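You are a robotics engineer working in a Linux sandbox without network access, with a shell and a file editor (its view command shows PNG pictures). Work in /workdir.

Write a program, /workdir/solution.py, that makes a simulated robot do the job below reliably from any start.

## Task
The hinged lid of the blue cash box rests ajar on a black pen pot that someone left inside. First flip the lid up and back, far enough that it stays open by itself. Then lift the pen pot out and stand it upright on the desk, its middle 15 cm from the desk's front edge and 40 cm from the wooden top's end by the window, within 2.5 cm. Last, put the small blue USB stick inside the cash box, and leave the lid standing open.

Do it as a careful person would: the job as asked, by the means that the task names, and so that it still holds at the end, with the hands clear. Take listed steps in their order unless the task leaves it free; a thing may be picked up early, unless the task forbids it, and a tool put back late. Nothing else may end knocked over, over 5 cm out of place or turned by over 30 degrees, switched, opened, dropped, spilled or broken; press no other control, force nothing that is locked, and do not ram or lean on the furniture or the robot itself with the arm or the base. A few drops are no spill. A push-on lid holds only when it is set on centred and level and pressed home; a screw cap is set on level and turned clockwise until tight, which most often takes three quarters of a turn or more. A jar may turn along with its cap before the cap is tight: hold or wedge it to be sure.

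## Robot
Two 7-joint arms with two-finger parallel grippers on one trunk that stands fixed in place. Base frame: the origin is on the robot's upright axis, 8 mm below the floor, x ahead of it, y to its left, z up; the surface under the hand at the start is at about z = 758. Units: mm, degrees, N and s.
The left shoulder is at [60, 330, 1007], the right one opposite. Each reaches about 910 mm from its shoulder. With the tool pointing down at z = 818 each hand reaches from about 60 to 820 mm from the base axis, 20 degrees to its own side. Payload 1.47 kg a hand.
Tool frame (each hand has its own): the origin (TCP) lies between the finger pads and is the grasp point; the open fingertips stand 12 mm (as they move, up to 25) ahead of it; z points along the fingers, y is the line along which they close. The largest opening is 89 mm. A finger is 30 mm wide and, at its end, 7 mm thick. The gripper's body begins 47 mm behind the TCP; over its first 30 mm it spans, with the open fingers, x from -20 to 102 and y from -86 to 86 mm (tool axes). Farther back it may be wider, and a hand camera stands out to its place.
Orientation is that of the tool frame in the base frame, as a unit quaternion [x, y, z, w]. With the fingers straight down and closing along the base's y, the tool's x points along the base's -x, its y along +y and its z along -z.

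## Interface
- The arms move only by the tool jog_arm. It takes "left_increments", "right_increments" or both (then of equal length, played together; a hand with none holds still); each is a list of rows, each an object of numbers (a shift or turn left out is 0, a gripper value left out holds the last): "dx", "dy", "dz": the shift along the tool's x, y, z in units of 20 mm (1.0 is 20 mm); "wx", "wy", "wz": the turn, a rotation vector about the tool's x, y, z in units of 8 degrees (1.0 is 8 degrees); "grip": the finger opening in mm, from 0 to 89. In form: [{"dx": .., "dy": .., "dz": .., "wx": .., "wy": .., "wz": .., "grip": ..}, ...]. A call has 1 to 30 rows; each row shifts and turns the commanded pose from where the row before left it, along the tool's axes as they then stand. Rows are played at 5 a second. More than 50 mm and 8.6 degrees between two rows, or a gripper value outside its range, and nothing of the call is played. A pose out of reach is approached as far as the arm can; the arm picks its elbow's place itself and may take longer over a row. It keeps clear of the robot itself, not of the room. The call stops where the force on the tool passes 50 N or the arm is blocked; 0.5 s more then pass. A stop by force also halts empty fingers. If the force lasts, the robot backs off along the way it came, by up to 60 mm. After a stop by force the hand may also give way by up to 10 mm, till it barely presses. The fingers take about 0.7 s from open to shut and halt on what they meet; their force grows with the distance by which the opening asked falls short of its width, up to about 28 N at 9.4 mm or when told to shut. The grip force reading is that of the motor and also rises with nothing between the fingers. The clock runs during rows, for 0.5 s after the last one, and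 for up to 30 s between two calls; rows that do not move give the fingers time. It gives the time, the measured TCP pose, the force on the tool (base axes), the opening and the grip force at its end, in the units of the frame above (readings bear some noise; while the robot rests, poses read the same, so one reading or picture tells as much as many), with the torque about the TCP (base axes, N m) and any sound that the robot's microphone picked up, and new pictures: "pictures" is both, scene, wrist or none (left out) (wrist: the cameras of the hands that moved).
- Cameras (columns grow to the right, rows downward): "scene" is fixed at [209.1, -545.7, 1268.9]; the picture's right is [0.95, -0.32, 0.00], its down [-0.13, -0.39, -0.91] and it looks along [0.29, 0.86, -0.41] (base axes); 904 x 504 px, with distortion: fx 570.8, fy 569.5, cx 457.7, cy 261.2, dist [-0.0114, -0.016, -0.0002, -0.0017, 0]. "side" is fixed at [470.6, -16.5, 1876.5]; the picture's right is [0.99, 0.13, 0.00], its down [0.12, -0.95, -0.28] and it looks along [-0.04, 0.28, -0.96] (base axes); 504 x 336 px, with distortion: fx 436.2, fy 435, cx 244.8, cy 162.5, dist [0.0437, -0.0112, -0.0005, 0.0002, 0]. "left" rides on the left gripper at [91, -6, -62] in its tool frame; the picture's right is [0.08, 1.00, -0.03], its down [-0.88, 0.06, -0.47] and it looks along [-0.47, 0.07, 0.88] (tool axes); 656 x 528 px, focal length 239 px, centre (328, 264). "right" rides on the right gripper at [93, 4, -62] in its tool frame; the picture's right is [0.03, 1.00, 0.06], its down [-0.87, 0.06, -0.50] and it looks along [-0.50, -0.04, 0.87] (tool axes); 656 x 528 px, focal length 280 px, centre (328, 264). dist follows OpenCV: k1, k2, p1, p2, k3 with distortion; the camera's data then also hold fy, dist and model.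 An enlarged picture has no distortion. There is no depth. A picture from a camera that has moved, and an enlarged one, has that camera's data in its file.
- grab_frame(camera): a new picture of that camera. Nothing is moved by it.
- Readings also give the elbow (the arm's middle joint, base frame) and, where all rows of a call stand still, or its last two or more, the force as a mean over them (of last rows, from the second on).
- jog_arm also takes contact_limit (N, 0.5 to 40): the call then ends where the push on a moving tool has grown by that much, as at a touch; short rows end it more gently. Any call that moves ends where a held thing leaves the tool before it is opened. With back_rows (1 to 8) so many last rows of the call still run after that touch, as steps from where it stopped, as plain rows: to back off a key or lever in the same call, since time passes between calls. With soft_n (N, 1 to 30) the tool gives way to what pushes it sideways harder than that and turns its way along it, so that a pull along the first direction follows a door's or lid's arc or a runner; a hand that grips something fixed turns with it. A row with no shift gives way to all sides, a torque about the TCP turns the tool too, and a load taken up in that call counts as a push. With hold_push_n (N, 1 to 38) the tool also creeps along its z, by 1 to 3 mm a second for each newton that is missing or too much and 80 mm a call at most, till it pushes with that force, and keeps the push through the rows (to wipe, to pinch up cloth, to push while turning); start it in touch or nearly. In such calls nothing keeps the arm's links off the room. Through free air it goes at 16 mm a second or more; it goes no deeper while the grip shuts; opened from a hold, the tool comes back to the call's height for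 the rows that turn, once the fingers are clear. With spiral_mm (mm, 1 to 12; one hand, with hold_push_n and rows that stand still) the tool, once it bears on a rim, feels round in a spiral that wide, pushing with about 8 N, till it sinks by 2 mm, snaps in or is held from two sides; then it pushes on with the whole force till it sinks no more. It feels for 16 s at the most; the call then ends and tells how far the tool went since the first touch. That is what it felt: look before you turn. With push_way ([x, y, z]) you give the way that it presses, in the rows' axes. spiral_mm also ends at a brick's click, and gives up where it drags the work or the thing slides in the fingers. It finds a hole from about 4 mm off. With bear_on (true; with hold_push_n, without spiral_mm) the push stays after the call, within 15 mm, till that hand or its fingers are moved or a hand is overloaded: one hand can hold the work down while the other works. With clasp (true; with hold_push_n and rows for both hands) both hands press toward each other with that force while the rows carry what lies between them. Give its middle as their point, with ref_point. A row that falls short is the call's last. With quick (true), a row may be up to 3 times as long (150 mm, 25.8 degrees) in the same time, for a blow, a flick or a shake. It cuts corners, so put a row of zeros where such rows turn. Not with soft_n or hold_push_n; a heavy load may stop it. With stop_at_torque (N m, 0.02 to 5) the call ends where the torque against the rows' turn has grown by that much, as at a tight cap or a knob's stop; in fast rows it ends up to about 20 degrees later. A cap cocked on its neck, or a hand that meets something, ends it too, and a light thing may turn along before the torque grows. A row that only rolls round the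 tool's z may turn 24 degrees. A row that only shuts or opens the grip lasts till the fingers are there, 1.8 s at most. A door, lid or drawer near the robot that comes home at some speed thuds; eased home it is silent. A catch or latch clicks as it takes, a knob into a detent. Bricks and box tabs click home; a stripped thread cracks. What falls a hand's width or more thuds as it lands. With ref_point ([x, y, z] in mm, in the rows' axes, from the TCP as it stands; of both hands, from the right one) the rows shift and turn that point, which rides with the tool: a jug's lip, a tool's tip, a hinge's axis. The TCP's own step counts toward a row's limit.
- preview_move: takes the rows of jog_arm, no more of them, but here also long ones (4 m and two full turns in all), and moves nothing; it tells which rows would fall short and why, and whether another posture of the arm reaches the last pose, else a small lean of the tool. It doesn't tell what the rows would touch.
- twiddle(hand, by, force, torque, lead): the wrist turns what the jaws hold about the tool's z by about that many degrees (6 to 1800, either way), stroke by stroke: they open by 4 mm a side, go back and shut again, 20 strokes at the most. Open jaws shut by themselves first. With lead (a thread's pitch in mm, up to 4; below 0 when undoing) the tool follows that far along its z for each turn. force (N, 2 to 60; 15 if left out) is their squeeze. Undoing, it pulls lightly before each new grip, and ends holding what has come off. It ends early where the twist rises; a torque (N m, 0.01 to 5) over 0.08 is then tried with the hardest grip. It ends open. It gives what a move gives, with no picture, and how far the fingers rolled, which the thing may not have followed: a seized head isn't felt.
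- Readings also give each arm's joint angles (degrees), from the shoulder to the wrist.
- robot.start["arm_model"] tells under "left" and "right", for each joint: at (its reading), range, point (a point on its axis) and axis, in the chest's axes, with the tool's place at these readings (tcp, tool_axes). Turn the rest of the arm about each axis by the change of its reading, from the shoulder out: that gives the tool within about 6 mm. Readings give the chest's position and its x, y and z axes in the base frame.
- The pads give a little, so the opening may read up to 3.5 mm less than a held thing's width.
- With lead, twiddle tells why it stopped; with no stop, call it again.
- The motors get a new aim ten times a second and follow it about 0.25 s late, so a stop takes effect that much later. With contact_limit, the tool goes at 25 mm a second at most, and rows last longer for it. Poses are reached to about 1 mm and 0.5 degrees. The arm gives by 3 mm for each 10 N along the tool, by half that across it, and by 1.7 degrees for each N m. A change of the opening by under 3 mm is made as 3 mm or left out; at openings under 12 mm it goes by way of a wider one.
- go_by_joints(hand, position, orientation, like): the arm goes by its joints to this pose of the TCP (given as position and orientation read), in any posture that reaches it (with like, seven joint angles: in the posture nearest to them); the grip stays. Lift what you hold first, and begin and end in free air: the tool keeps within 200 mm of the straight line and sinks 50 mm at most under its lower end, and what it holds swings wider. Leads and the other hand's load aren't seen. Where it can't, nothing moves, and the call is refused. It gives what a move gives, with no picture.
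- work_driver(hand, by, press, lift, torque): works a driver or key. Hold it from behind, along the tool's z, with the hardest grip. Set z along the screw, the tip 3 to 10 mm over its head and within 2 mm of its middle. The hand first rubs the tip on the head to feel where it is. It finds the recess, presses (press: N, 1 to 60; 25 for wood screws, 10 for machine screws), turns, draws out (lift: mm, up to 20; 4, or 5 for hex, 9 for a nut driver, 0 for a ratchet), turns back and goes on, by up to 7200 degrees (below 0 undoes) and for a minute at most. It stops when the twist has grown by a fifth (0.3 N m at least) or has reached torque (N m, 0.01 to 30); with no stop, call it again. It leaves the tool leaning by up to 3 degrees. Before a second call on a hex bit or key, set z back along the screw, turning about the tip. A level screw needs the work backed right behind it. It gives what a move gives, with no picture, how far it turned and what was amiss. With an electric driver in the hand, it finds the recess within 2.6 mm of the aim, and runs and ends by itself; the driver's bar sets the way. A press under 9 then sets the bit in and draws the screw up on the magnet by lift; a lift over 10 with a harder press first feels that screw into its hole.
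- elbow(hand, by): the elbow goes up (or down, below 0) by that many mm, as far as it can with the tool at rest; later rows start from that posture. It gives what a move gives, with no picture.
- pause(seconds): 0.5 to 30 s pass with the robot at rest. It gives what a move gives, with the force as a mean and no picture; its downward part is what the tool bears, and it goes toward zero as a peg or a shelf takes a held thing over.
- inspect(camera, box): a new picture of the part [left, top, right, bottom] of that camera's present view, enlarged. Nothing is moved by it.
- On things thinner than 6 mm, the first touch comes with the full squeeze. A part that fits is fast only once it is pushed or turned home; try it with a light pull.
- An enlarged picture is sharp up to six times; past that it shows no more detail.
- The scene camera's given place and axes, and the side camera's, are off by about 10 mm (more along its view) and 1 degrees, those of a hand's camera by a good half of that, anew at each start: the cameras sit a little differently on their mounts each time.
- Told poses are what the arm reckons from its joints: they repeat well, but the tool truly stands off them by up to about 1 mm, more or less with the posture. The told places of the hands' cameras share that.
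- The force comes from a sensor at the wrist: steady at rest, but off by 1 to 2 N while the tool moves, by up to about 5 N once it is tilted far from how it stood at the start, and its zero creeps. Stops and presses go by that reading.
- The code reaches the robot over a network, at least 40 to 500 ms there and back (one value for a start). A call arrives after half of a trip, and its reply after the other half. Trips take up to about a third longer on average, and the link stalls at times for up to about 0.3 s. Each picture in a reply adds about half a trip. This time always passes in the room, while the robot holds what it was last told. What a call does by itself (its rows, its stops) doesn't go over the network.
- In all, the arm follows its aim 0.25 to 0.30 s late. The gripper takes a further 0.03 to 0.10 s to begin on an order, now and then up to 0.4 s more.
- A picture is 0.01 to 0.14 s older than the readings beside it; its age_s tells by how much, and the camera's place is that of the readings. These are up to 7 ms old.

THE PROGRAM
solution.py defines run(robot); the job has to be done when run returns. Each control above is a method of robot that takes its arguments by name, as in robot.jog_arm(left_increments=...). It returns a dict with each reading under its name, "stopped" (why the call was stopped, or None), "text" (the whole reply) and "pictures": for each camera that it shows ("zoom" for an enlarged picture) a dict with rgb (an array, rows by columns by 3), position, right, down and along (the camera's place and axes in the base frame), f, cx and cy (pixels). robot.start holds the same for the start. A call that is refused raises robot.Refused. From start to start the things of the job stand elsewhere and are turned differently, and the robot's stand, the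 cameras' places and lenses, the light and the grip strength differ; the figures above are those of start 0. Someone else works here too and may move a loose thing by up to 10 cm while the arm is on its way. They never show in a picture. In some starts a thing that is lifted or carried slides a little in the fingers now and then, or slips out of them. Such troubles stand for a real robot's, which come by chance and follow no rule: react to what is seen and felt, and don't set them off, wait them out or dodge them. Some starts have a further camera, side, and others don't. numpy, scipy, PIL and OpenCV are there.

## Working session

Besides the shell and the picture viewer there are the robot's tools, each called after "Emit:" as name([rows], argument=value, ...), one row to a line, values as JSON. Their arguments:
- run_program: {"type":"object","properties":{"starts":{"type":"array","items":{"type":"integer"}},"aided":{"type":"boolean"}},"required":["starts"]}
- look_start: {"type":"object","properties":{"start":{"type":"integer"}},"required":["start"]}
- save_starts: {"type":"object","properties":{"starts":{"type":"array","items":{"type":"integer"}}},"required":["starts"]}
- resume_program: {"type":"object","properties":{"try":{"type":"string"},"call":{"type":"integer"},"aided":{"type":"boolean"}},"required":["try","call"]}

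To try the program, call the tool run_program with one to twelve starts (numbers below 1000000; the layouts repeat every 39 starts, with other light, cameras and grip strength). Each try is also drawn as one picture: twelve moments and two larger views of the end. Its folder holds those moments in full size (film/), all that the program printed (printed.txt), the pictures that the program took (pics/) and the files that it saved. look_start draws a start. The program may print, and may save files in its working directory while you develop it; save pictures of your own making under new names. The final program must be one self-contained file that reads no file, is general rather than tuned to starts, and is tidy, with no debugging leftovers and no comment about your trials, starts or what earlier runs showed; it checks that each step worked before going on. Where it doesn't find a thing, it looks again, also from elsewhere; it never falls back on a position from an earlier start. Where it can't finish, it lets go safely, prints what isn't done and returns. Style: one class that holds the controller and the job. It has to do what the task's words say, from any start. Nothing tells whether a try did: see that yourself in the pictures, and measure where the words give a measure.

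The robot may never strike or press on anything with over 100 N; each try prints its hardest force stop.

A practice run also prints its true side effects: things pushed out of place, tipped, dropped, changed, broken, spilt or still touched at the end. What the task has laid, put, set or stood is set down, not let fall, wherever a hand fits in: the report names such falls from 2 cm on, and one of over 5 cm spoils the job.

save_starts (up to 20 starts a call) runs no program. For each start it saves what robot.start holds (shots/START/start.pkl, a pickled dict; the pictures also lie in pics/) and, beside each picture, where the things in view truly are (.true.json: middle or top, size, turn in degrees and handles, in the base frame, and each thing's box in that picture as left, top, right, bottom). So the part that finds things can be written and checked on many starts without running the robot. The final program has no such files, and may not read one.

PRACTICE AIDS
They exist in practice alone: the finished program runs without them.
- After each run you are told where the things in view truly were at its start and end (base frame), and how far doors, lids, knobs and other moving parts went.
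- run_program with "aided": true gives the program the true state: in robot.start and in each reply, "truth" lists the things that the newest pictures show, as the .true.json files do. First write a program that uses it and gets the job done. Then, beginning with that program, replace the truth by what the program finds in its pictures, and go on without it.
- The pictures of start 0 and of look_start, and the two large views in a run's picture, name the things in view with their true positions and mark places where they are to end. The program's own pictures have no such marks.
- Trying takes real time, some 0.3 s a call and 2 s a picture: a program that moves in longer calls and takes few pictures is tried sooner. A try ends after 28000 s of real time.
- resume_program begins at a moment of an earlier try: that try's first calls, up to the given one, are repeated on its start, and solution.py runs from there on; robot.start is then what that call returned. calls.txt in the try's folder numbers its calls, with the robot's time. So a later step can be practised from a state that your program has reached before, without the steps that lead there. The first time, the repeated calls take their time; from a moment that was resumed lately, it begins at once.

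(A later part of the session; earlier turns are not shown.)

View /workdir/viz/m_right.png

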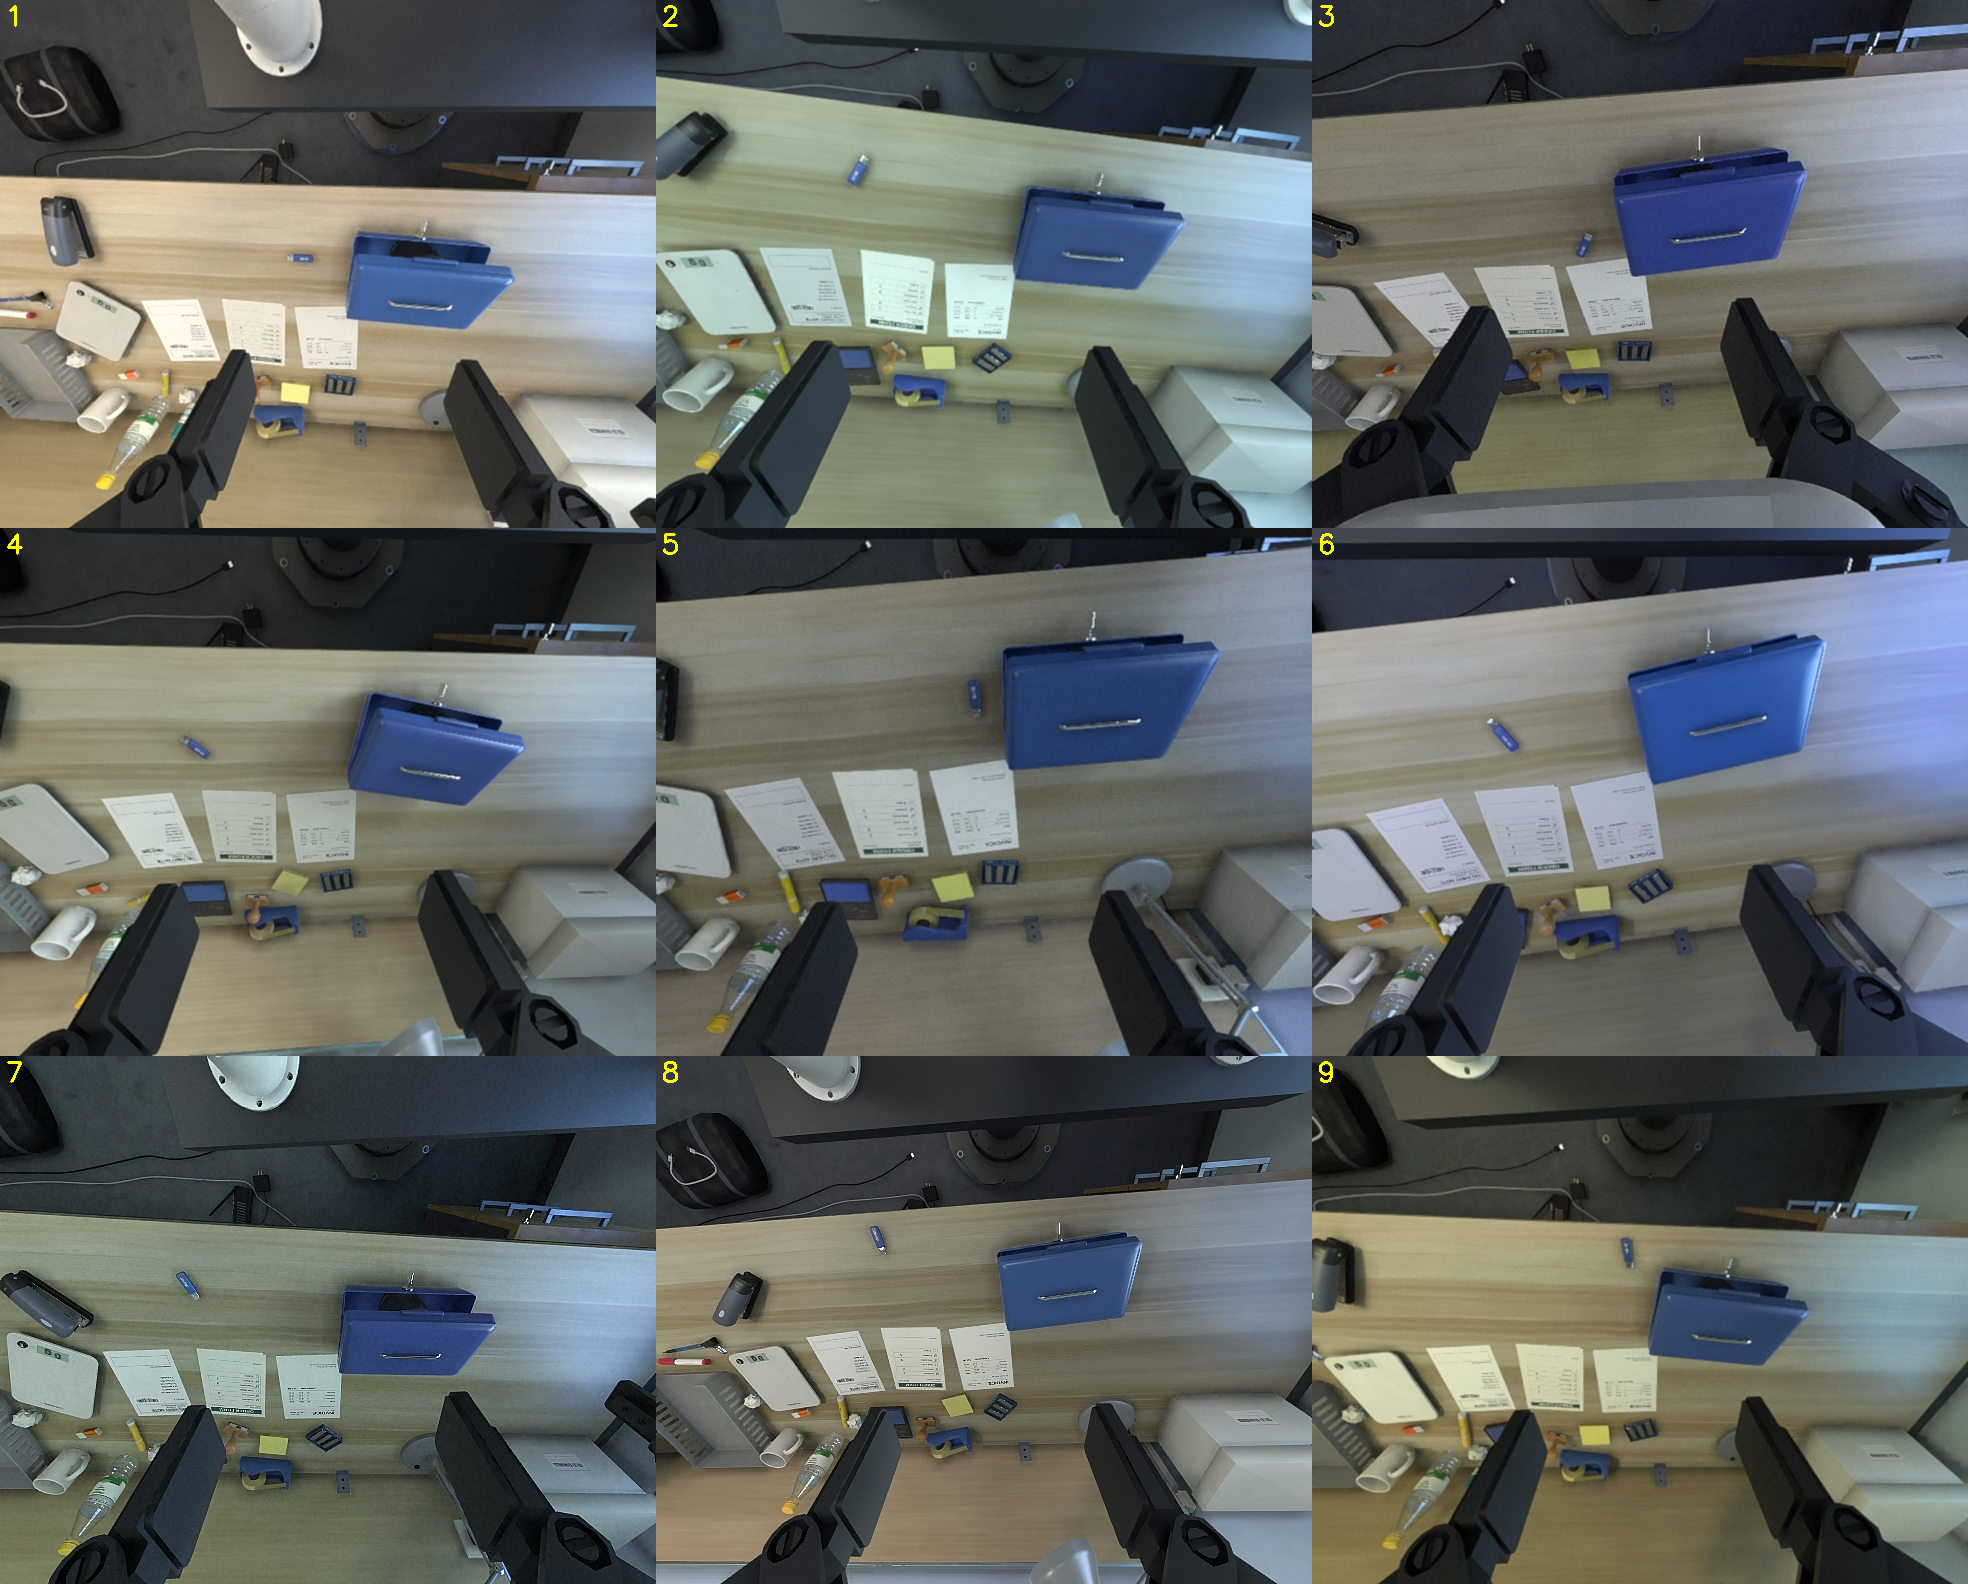

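View /workdir/viz/m_left.png

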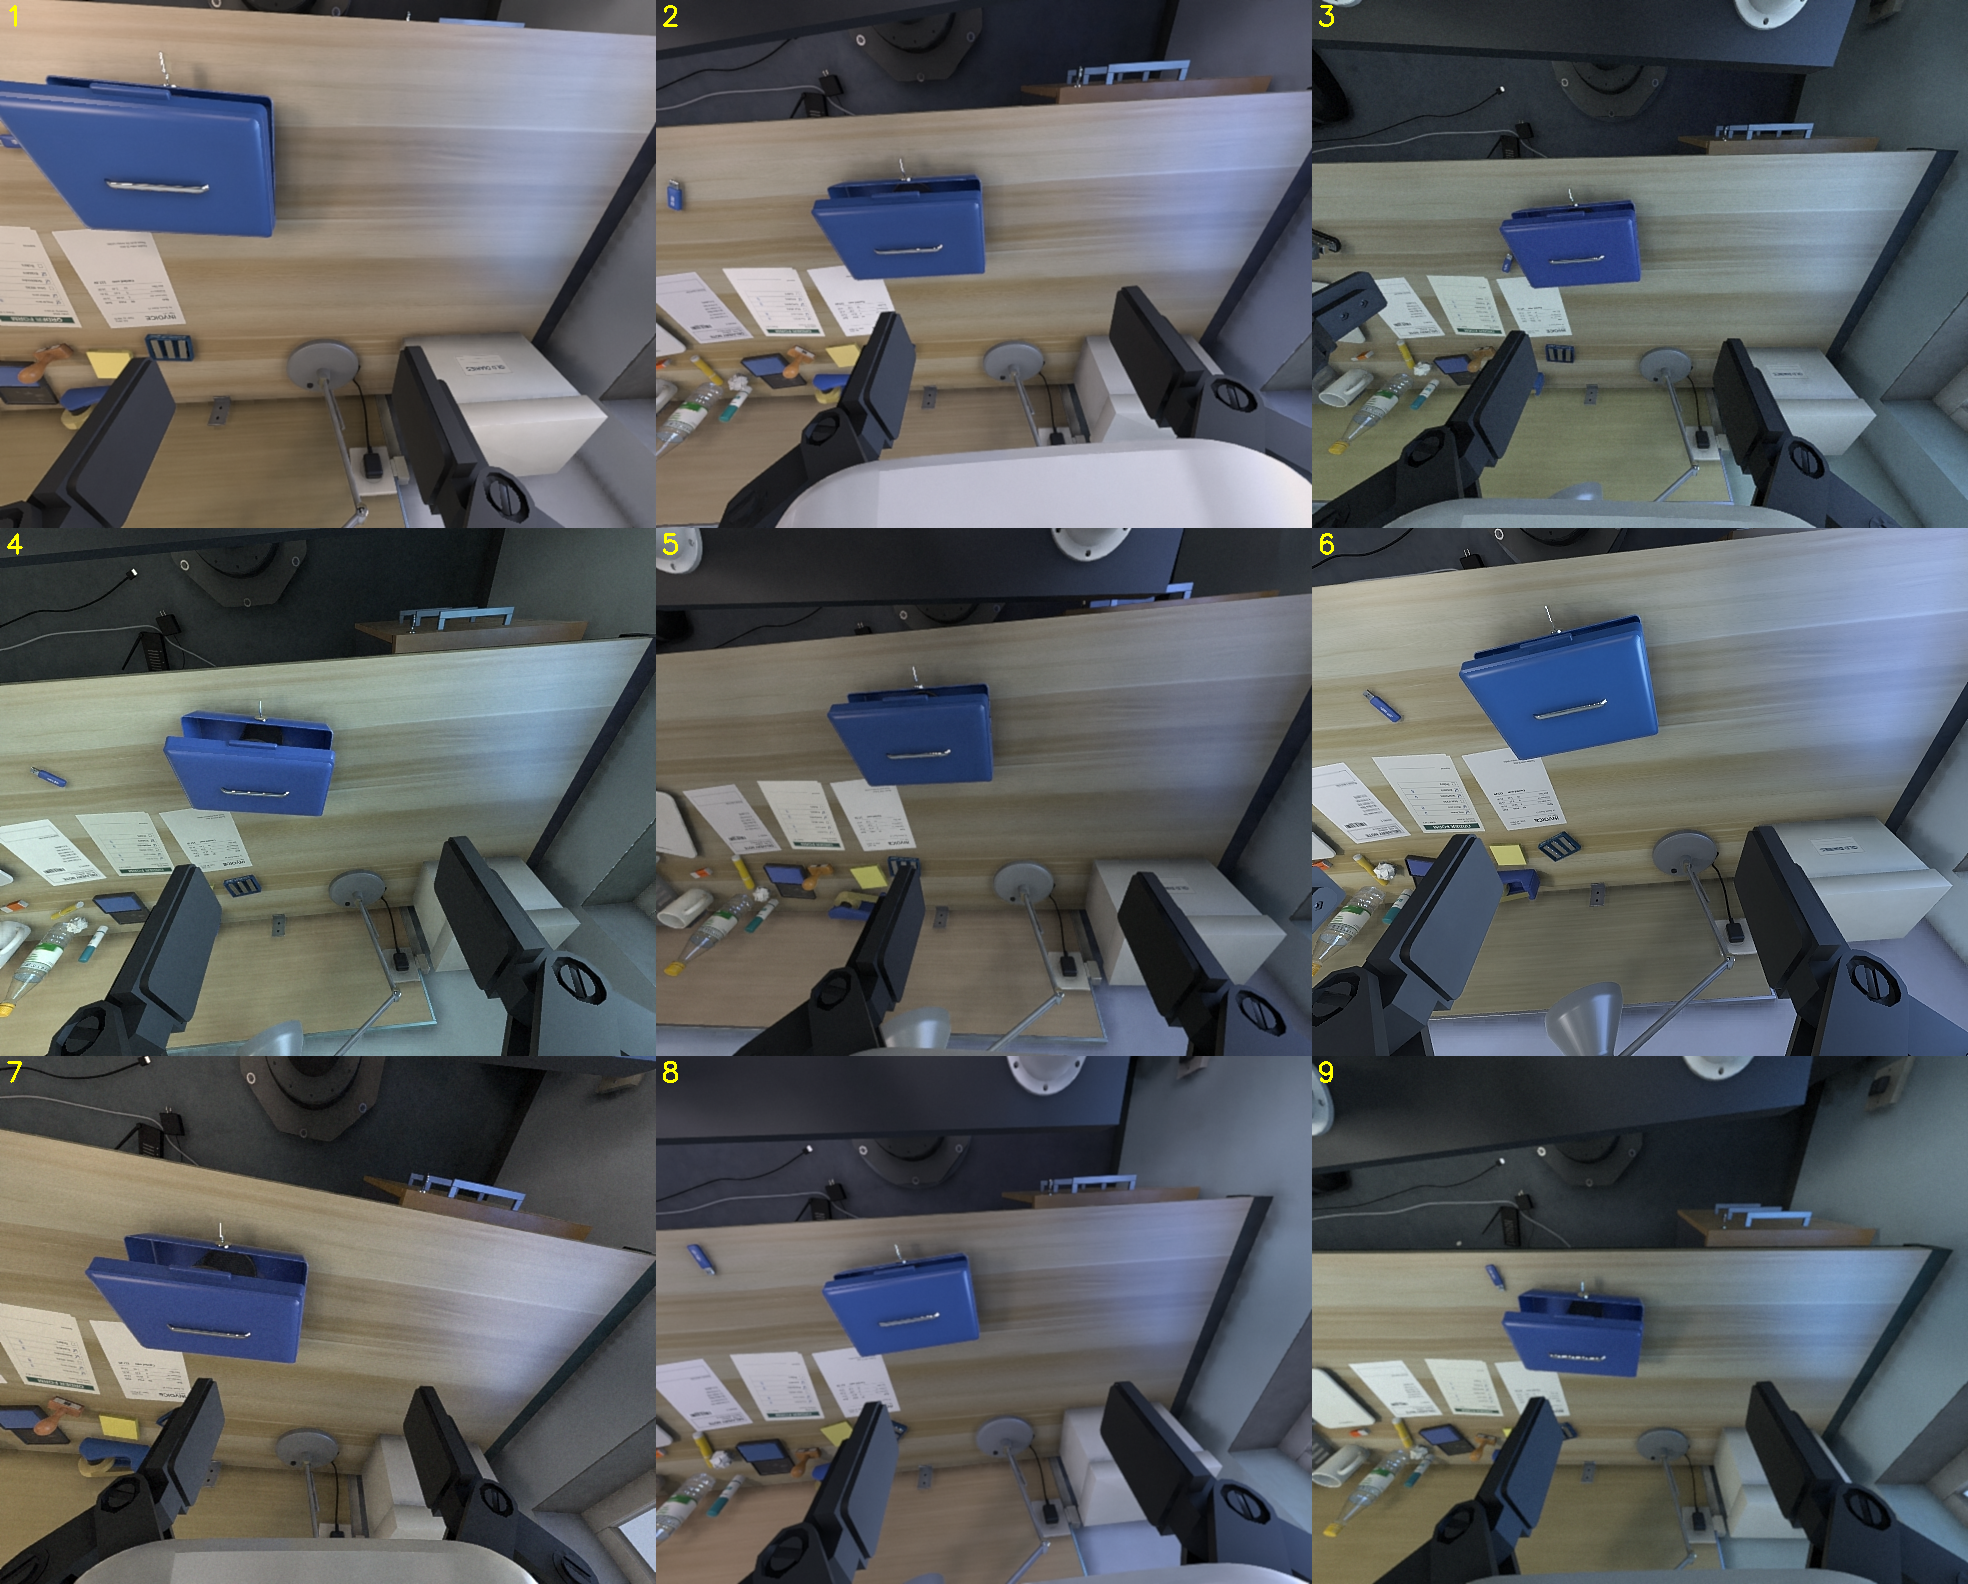

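View /workdir/viz/m_scene.png

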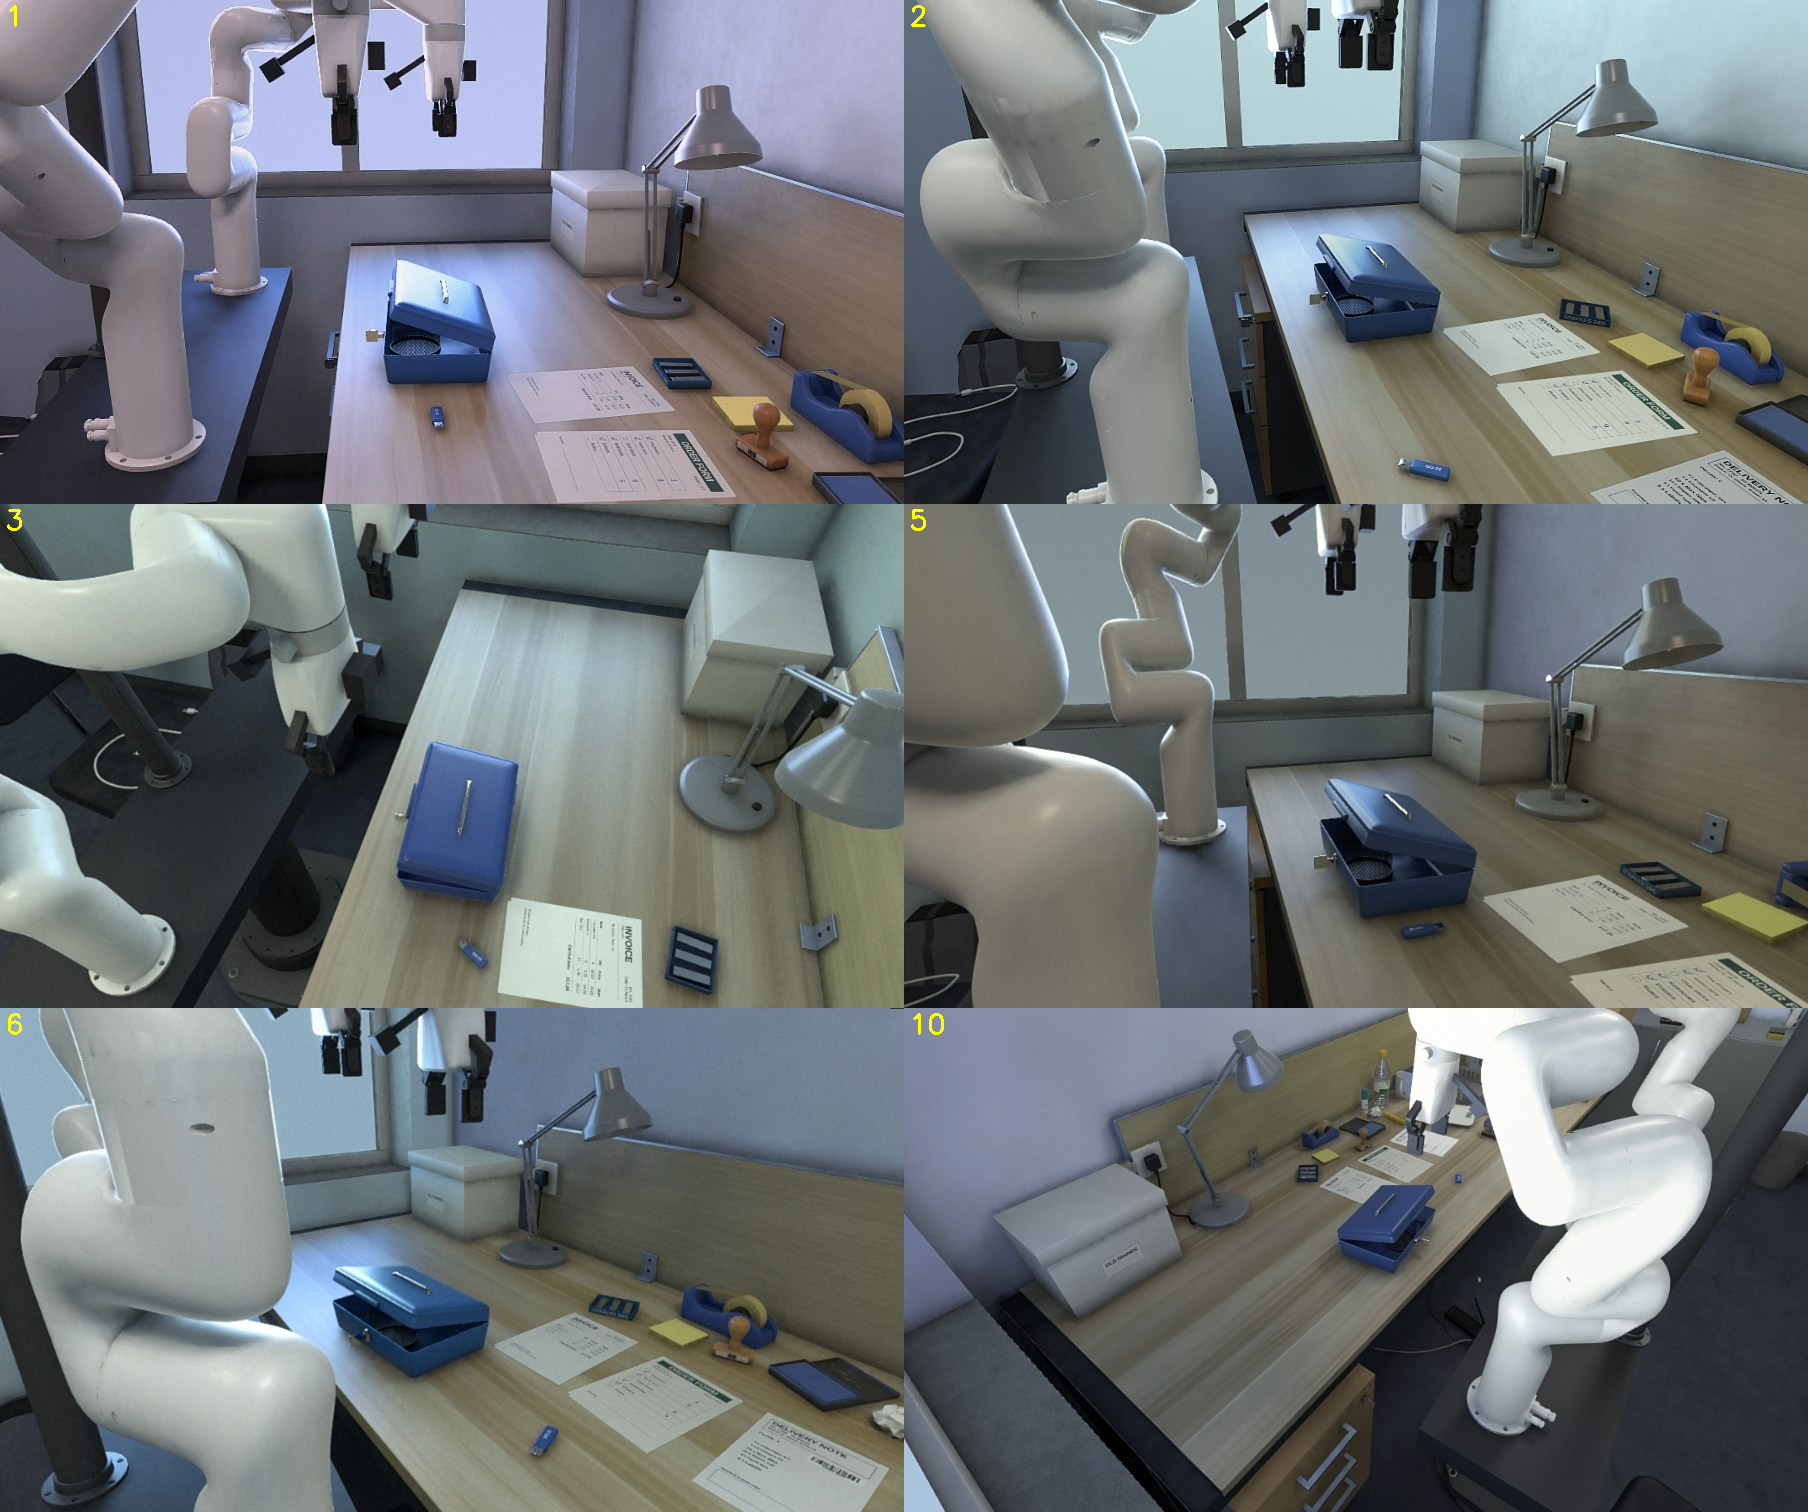

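```bash
cd /workdir; cat > base.py <<'E'
import numpy as np, cv2, pickle
from scipy.spatial.transform import Rotation as Rot
DOWN=np.diag([-1.,1.,-1.])
def rz(a): return Rot.from_euler('z',a,degrees=True).as_matrix()
def ry(a): return Rot.from_euler('y',a,degrees=True).as_matrix()
def rx(a): return Rot.from_euler('x',a,degrees=True).as_matrix()
class B:
    def __init__(s,robot):
        s.r=robot; s.st=robot.start; s.T={}; s.upd(robot.start); s.n=0
    def upd(s,rep):
        if 'left_position' in rep: s.st=rep
        for t in rep.get('truth',[]) if isinstance(rep.get('truth',[]),list) else rep['truth']['things']:
            s.T.setdefault(t['name'],{}).update(t)
        return rep
    def pose(s,h): return np.array(s.st[h+'_position']),Rot.from_quat(s.st[h+'_orientation']).as_matrix()
    def rows(s,h,way,step=35,turn=7,grip=None):
        p,R=s.pose(h); out=[]
        for q,Q in way:
            q=np.array(q,float); Q=R if Q is None else Q
            w=Rot.from_matrix(R.T@Q).as_rotvec(degrees=True)
            n=max(1,int(np.ceil(max(np.linalg.norm(q-p)/step,np.linalg.norm(w)/turn))))
            dR=Rot.from_rotvec(w/n,degrees=True).as_matrix(); d=(q-p)/n
            for i in range(n):
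                l=R.T@d/20; ww=w/n/8
                row=dict(dx=float(l[0]),dy=float(l[1]),dz=float(l[2]),wx=float(ww[0]),wy=float(ww[1]),wz=float(ww[2]))
                if grip is not None: row['grip']=grip
                out.append(row); R=R@dR
            p=q
        return out
    def go(s,h,way,step=35,turn=7,grip=None,pictures=None,**k):
        rows=s.rows(h,way,step,turn,grip)
        for i in range(0,len(rows),30):
            kk=dict(k)
            if pictures and i+30>=len(rows): kk['pictures']=pictures
            rep=s.upd(s.r.jog_arm(**{h+'_increments':rows[i:i+30]},**kk))
            if rep['stopped']: break
        p,R=s.pose(h); Q=way[-1][1]
        print(h,'t',rep['time_s'],'at',p,'err',(p-way[-1][0]).round(1),None if Q is None else round(np.degrees(Rot.from_matrix(R.T@Q).magnitude()),1),'F',rep[h+'_ft_force'],'w',rep[h+'_gripper_width'],'J',rep[h+'_joint angles'],rep['stopped'],rep.get('sound'))
        return rep
E
cat base.py > solution.py; cat >> solution.py <<'E'
def run(robot):
    b=B(robot)
    print([k for k in robot.start]); print(dir(robot))
    lid=b.T['cash box lid']; piv=np.array(lid['pivot']); Y=rz(b.T['cash box']['yaw']+90)
    W=lambda x,y,z: piv+Y@np.array([x,y,z])
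    b.go('right',[([380,-330,1150],DOWN)])
    r=b.go('left',[(W(-230,0,200),Y@ry(-20)@DOWN),(W(-230,0,110),Y@ry(-30)@DOWN)],pictures='wrist')
    print(r['text']); print([k for k in r])
    z=robot.inspect(camera='left',box=[200,130,460,340]); print({k:(v if k!='rgb' else v.shape) for k,v in z['pictures']['zoom'].items()}, [k for k in z], z['text'])
    b.go('left',[(W(-230,0,200),Y@ry(-20)@DOWN),(W(-90,190,200),Y@rz(-90)@ry(-20)@DOWN),(W(-90,190,80),Y@rz(-90)@ry(-40)@DOWN)],pictures='wrist')
    z=robot.inspect(camera='left',box=[150,100,500,400]); print({k:(v if k!='rgb' else v.shape) for k,v in z['pictures']['zoom'].items()})
    z=robot.inspect(camera='left',box=[0,0,656,528]); print({k:(v if k!='rgb' else v.shape) for k,v in z['pictures']['zoom'].items()})
    b.go('left',[(W(-90,190,250),Y@rz(-90)@DOWN)],pictures='both')
    for sgn in (-90,90):
      for pitch in (50,60,70):
        way=[(W(-260,80,200),Y@ry(-30)@rz(sgn)@DOWN),(W(-170,80,40),Y@ry(-pitch)@rz(sgn)@DOWN),(W(-100,80,130),Y@ry(-30)@rz(sgn)@DOWN),(W(50,80,160),Y@rz(sgn)@DOWN)]
        p=robot.preview_move(left_increments=b.rows('left',way,100,25)); print(sgn,pitch,p['text'],[k for k in p])
E
```

```text
(no output)
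```

Emit:
run_program(starts=[0], aided=true)

```text
start 0: the program ran to its end; ended at 12 s after 13 calls; force stops 0; side effects: none; picture: runs/003_start0/film.png
truly, at the start (base frame, mm): cash box lid middle [483.0, 39.0, 862.0], turned to 19.3 degrees (shut 0.0, open 105.0); pen pot middle [434.0, 40.0, 815.0], turned -92.0 degrees; left desk end top [612.0, 483.0, 758.0], turned -95.0 degrees; usb stick middle [327.0, -16.0, 763.0], turned 21.0 degrees; cash box key middle [367.0, 42.0, 791.0], turned to 0.0 degrees (shut 0.0, open 90.0); cash box middle [473.0, 39.0, 784.0], turned -92.0 degrees
truly, at the end (base frame, mm): cash box lid middle [483.0, 39.0, 862.0], turned to 19.3 degrees (shut 0.0, open 105.0); pen pot middle [434.0, 40.0, 815.0], turned -92.0 degrees; left desk end top [612.0, 483.0, 758.0], turned -95.0 degrees; usb stick middle [327.0, -16.0, 763.0], turned 21.0 degrees; cash box key middle [367.0, 42.0, 791.0], turned to 0.0 degrees (shut 0.0, open 90.0); cash box middle [473.0, 39.0, 784.0], turned -92.0 degrees
truly, parts that move: cash box lid turns from 0 (shut) to 105 (open) degrees: 19.3 at the start, 19.3 to 19.3 on the way, 19.3 at the end; cash box key turns from 0 (shut) to 90 (open) degrees: 0 at the start, 0 to 0 on the way, 0 at the end
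tion', 'right_orientation', 'right_ft_force', 'right_torque', 'right_gripper_width', 'right_finger_force', 'right_joint angles', 'right_elbow', "left joints allow a turn about the tool's z of", 'chest position', 'chest axes', 'truth', 'pictures']
{'position': array([218.1,  42. , 928.2]), 'right': array([-0.0534,  0.9984, -0.0158]), 'down': array([0.5305, 0.0418, 0.8467]), 'along': array([ 0.846 ,  0.0368, -0.5319]), 'f': 600.5, 'cx': 323.0, 'cy': 336.9, 'age_s': 0.077, 'rgb': (528, 656, 3)} ['stopped', 'text', '2.51 times; it has an f, cx and cy of its own', 'truth', 'pictures'] 2.51 times; it has an f, cx and cy of its own
left t 9.2 at [ 441.9  188.9 1013.3] err [-32.8 -40.1 121.3] 27.9 F [0.1, 0.0, -0.3] w 88.7 J [140.1, -115.6, -34.6, 126.8, -81.9, 128.6, -175.1] None None
{'position': array([ 404.5,  288.7, 1039.1]), 'right': array([ 0.922 ,  0.387 , -0.0077]), 'down': array([ 0.2644, -0.6148,  0.7431]), 'along': array([ 0.2828, -0.6872, -0.6692]), 'f': 420.4, 'cx': 333.3, 'cy': 288.6, 'age_s': 0.082, 'rgb': (528, 656, 3)}
{'position': array([ 404.5,  288.7, 1039.1]), 'right': array([ 0.922 ,  0.387 , -0.0078]), 'down': array([ 0.2644, -0.6148,  0.7431]), 'along': array([ 0.2828, -0.6872, -0.6692]), 'f': 238.9, 'cx': 328.0, 'cy': 264.0, 'age_s': 0.08, 'rgb': (528, 656, 3)}
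left t 11.2 at [ 443.4  189.3 1015.4] err [-31.3 -39.7 -46.6] 26.5 F [-0.1, -0.2, -0.4] w 88.7 J [143.1, -115.8, -32.5, 125.4, -82.8, 131.7, -175.5] None None
-90 50 left hand would fall short: row 6, 7, 8 (row 6: joint 7 at its end (1 is at the shoulder); short by 36.0 mm and 6.0 degrees; another posture of the arm reaches the last pose) ['stopped', 'text', 'left hand would fall short', 'truth', 'pictures']
-90 60 left hand would fall short: row 6, 7, 8 (row 6: joint 7 at its end (1 is at the shoulder); short by 29.0 mm and 8.0 degrees; another posture of the arm reaches the last pose) ['stopped', 'text', 'left hand would fall short', 'truth', 'pictures']
-90 70 left hand would fall short: row 6, 7, 8 (row 6: joint 7 at its end (1 is at the shoulder); short by 24.0 mm and 9.0 degrees; another posture of the arm reaches the last pose) ['stopped', 'text', 'left hand would fall short', 'truth', 'pictures']
90 50 every row is in reach ['stopped', 'text', 'every row is in reach', 'truth', 'pictures']
90 60 every row is in reach ['stopped', 'text', 'every row is in reach', 'truth', 'pictures']
90 70 every row is in reach ['stopped', 'text', 'every row is in reach', 'truth', 'pictures']
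```

```bash
cd /workdir; ls -R runs/003_start0 | head -60; head -c 3000 runs/003_start0/printed.txt; cat runs/003_start0/calls.txt | cut -c1-200
```

```text
runs/003_start0:
calls.txt
film
film.png
pics
printed.txt
solution.py

runs/003_start0/film:
00_0s.png
01_0s.png
02_9s.png
03_9s.png
04_9s.png
05_9s.png
06_11s.png
07_11s.png
08_11s.png
09_11s.png
10_12s.png
11_12s.png

runs/003_start0/pics:
000_left.json
000_left.png
000_right.json
000_right.png
000_scene.json
000_scene.png
000_side.json
000_side.png
002_left.json
002_left.png
003_zoom.json
003_zoom.png
004_left.json
004_left.png
006_zoom.json
006_zoom.png
007_zoom.json
007_zoom.png
008_left.json
008_left.png
008_scene.json
008_scene.png
['stopped', 'text', 'time_s', 'left_position', 'left_orientation', 'left_ft_force', 'left_torque', 'left_gripper_width', 'left_finger_force', 'left_joint angles', 'left_elbow', 'right_position', 'right_orientation', 'right_ft_force', 'right_torque', 'right_gripper_width', 'right_finger_force', 'right_joint angles', 'right_elbow', 'chest position', 'chest axes', 'truth', 'pictures', 'arm_model']
['Refused', '__class__', '__copy__', '__deepcopy__', '__delattr__', '__dict__', '__dir__', '__doc__', '__eq__', '__firstlineno__', '__format__', '__ge__', '__getattr__', '__getattribute__', '__getstate__', '__gt__', '__hash__', '__init__', '__init_subclass__', '__le__', '__lt__', '__module__', '__ne__', '__new__', '__reduce__', '__reduce_ex__', '__repr__', '__setattr__', '__sizeof__', '__static_attributes__', '__str__', '__subclasshook__', '__weakref__', '_answer', '_n', 'start']
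right t 2.0 at [ 379.1 -330.1 1149.4] err [-0.9 -0.1 -0.6] 0.3 F [0.2, 0.2, -0.3] w 88.7 J [42.6, -33.6, -27.5, 112.7, -14.8, 97.5, -162.9] None None
left t 4.6 at [327.6  43.7 921.3] err [-0.5 -0.3 -0.7] 0.2 F [-0.6, 0.1, -0.4] w 88.7 J [68.3, -21.8, -11.9, 152.0, -46.9, 40.9, -91.3] None None
time_s: 4.6
left_position: [327.6, 43.7, 921.3]
left_orientation: [0.016, 0.966, -0.003, 0.259]
left_ft_force: [-0.6, 0.1, -0.4]
left_torque: [-0.02, -0.1, -0.01]
left_gripper_width: 88.7
left_finger_force: 0.0
left_joint angles: [68.3, -21.8, -11.9, 152.0, -46.9, 40.9, -91.3]
left_elbow: [47.0, 391.1, 1297.8]
right_position: [379.4, -329.9, 1149.7]
right_orientation: [0.0, 1.0, 0.0, 0.0]
right_ft_force: [-0.1, 0.1, -0.1]
right_torque: [-0.03, -0.01, 0.0]
right_gripper_width: 88.7
right_finger_force: 0.1
right_joint angles: [42.7, -33.5, -27.5, 112.6, -14.9, 97.5, -162.8]
right_elbow: [-14.1, -431.0, 1277.1]
left joints allow a turn about the tool's z of: [90.0, -350.0]
chest position: [-0.1, -0.2, 1007.1]
chest axes: [[1.0, 0.0, 0.0], [0.0, 1.0, 0.0001], [0.0, -0.0001, 1.0]]
['stopped', 'text', 'time_s', 'left_position', 'left_orientation', 'left_ft_force', 'left_torque', 'left_gripper_width', 'left_finger_force', 'left_joint angles', 'left_elbow', 'right_position', 'right_orientation', 'right_ft_force', 'right_torque', 'right_gripper_width', 'right_finger_force', 'right_joint angles', 'right_elbow', "left joints allow a turn about the tool's z of", 'chest position', 'chest axes', 'truth', 'pictures']
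{'position': array([218.1,  42. , 928.2]), 'right': array([-0.0534,  0.9984, -0.0158]), 'down': array([0.5305, 0.0418, 0.8467]), 'along': array([ 0.846 ,  0.0368, -0.5319]), 'f': 600.5, 'cx': 323.0, 'cy': 336.9, 'age_s': 0.077, 'rgb': (528, 656, 3)} ['stopped', 'text', '2.51 times; it has an f, cx and cy of its own', 'truth', 'pictures'] 2.51 times; it has an f, cx and cy of its own
left t 9.2 at [ 441.9  188.9 1013.3] err [-32.8 -40.1 121.3] 27.9 F [0.1, 0.0, -0.3] w 88.7 J [140.1, -115.6, -34.6, 126.8, -81.9, 128.6, -175.1] None None
{'position': array([ 404.5,  288.7, 1039.1]), 'right': ar1 2.0 s jog_arm
2 4.6 s jog_arm
3 4.8 s inspect
4 9.2 s jog_arm
5 9.3 s inspect
6 9.4 s inspect
7 11.2 s jog_arm
8 11.4 s preview_move
9 11.4 s preview_move
10 11.6 s preview_move
11 11.7 s preview_move
12 11.8 s preview_move
13 11.8 s preview_move
```

View /workdir/runs/003_start0/film.png

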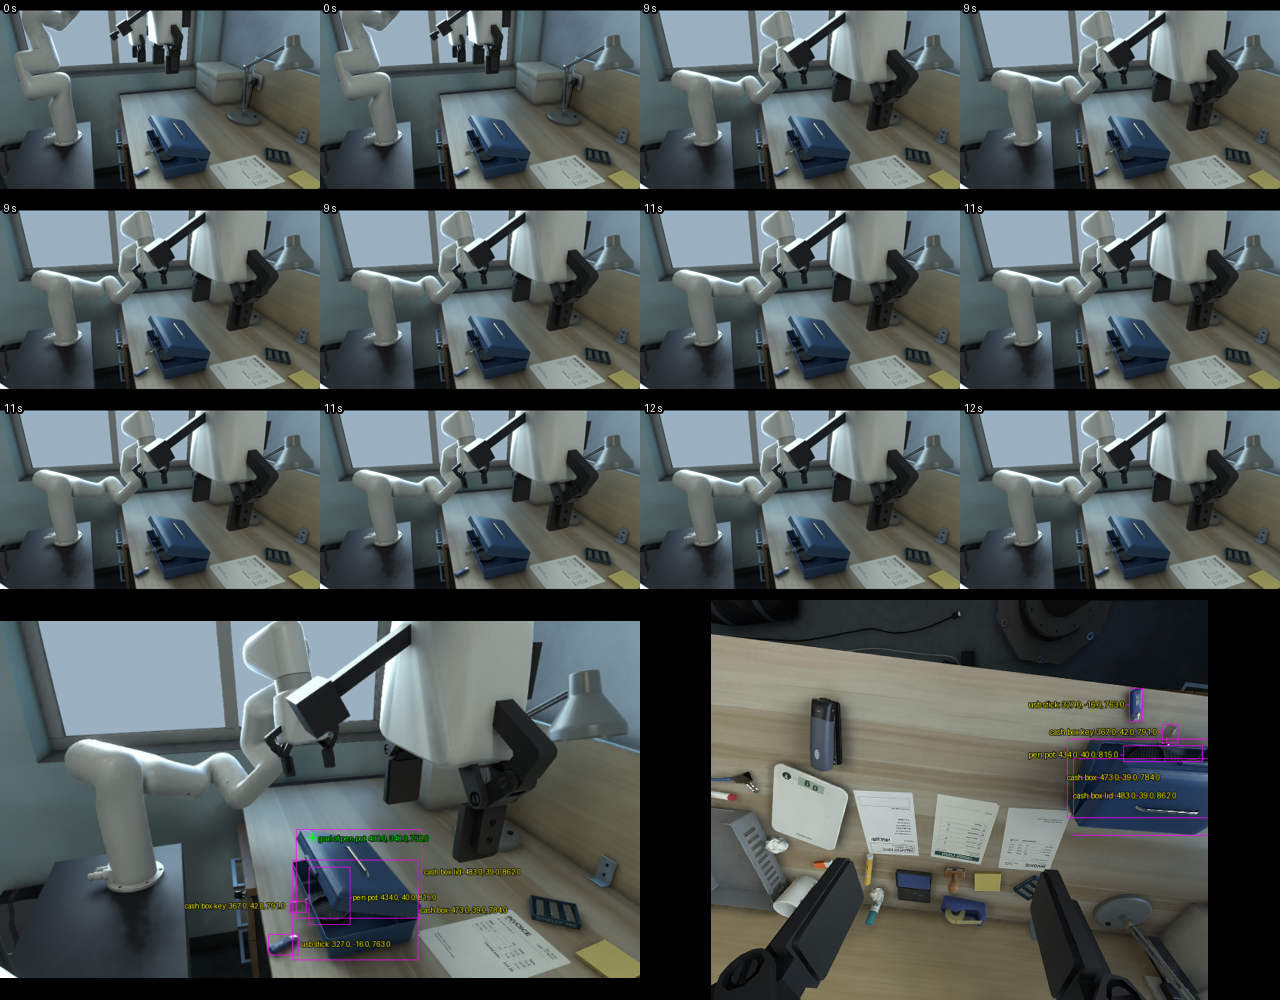

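```bash
cd /workdir; cat > tile.py <<'E'
import sys,cv2,numpy as np
out=sys.argv[1]; cols=int(sys.argv[2]); sc=float(sys.argv[3]); ims=[]
for f in sys.argv[4:]:
    im=cv2.imread(f); 
    if ims: im=cv2.resize(im,ims[0].shape[1::-1],interpolation=cv2.INTER_AREA)
    else: im=cv2.resize(im,None,fx=sc,fy=sc,interpolation=cv2.INTER_AREA)
    p=f.split('/'); cv2.putText(im,(p[1]+' ' if len(p)>2 else '')+p[-1][:-4],(3,14),0,0.45,(0,255,255),1); ims.append(im)
while len(ims)%cols: ims.append(ims[0]*0)
cv2.imwrite(out,np.vstack([np.hstack(ims[i:i+cols]) for i in range(0,len(ims),cols)]))
E
R=runs/003_start0/pics; python3 tile.py viz/t.png 2 1 $R/002_left.png $R/003_zoom.png $R/004_left.png $R/006_zoom.png; cat $R/002_left.json $R/003_zoom.json
```

```text
{"position": [218.0, 41.7, 928.2], "right": [-0.054, 0.9984, -0.0158], "down": [0.5306, 0.0421, 0.8466], "along": [0.8459, 0.0373, -0.532], "f": 238.9, "cx": 328.0, "cy": 264.0, "age_s": 0.094}{"position": [218.1, 42.0, 928.2], "right": [-0.0534, 0.9984, -0.0158], "down": [0.5305, 0.0418, 0.8467], "along": [0.846, 0.0368, -0.5319], "f": 600.5, "cx": 323.0, "cy": 336.9, "age_s": 0.077}
```

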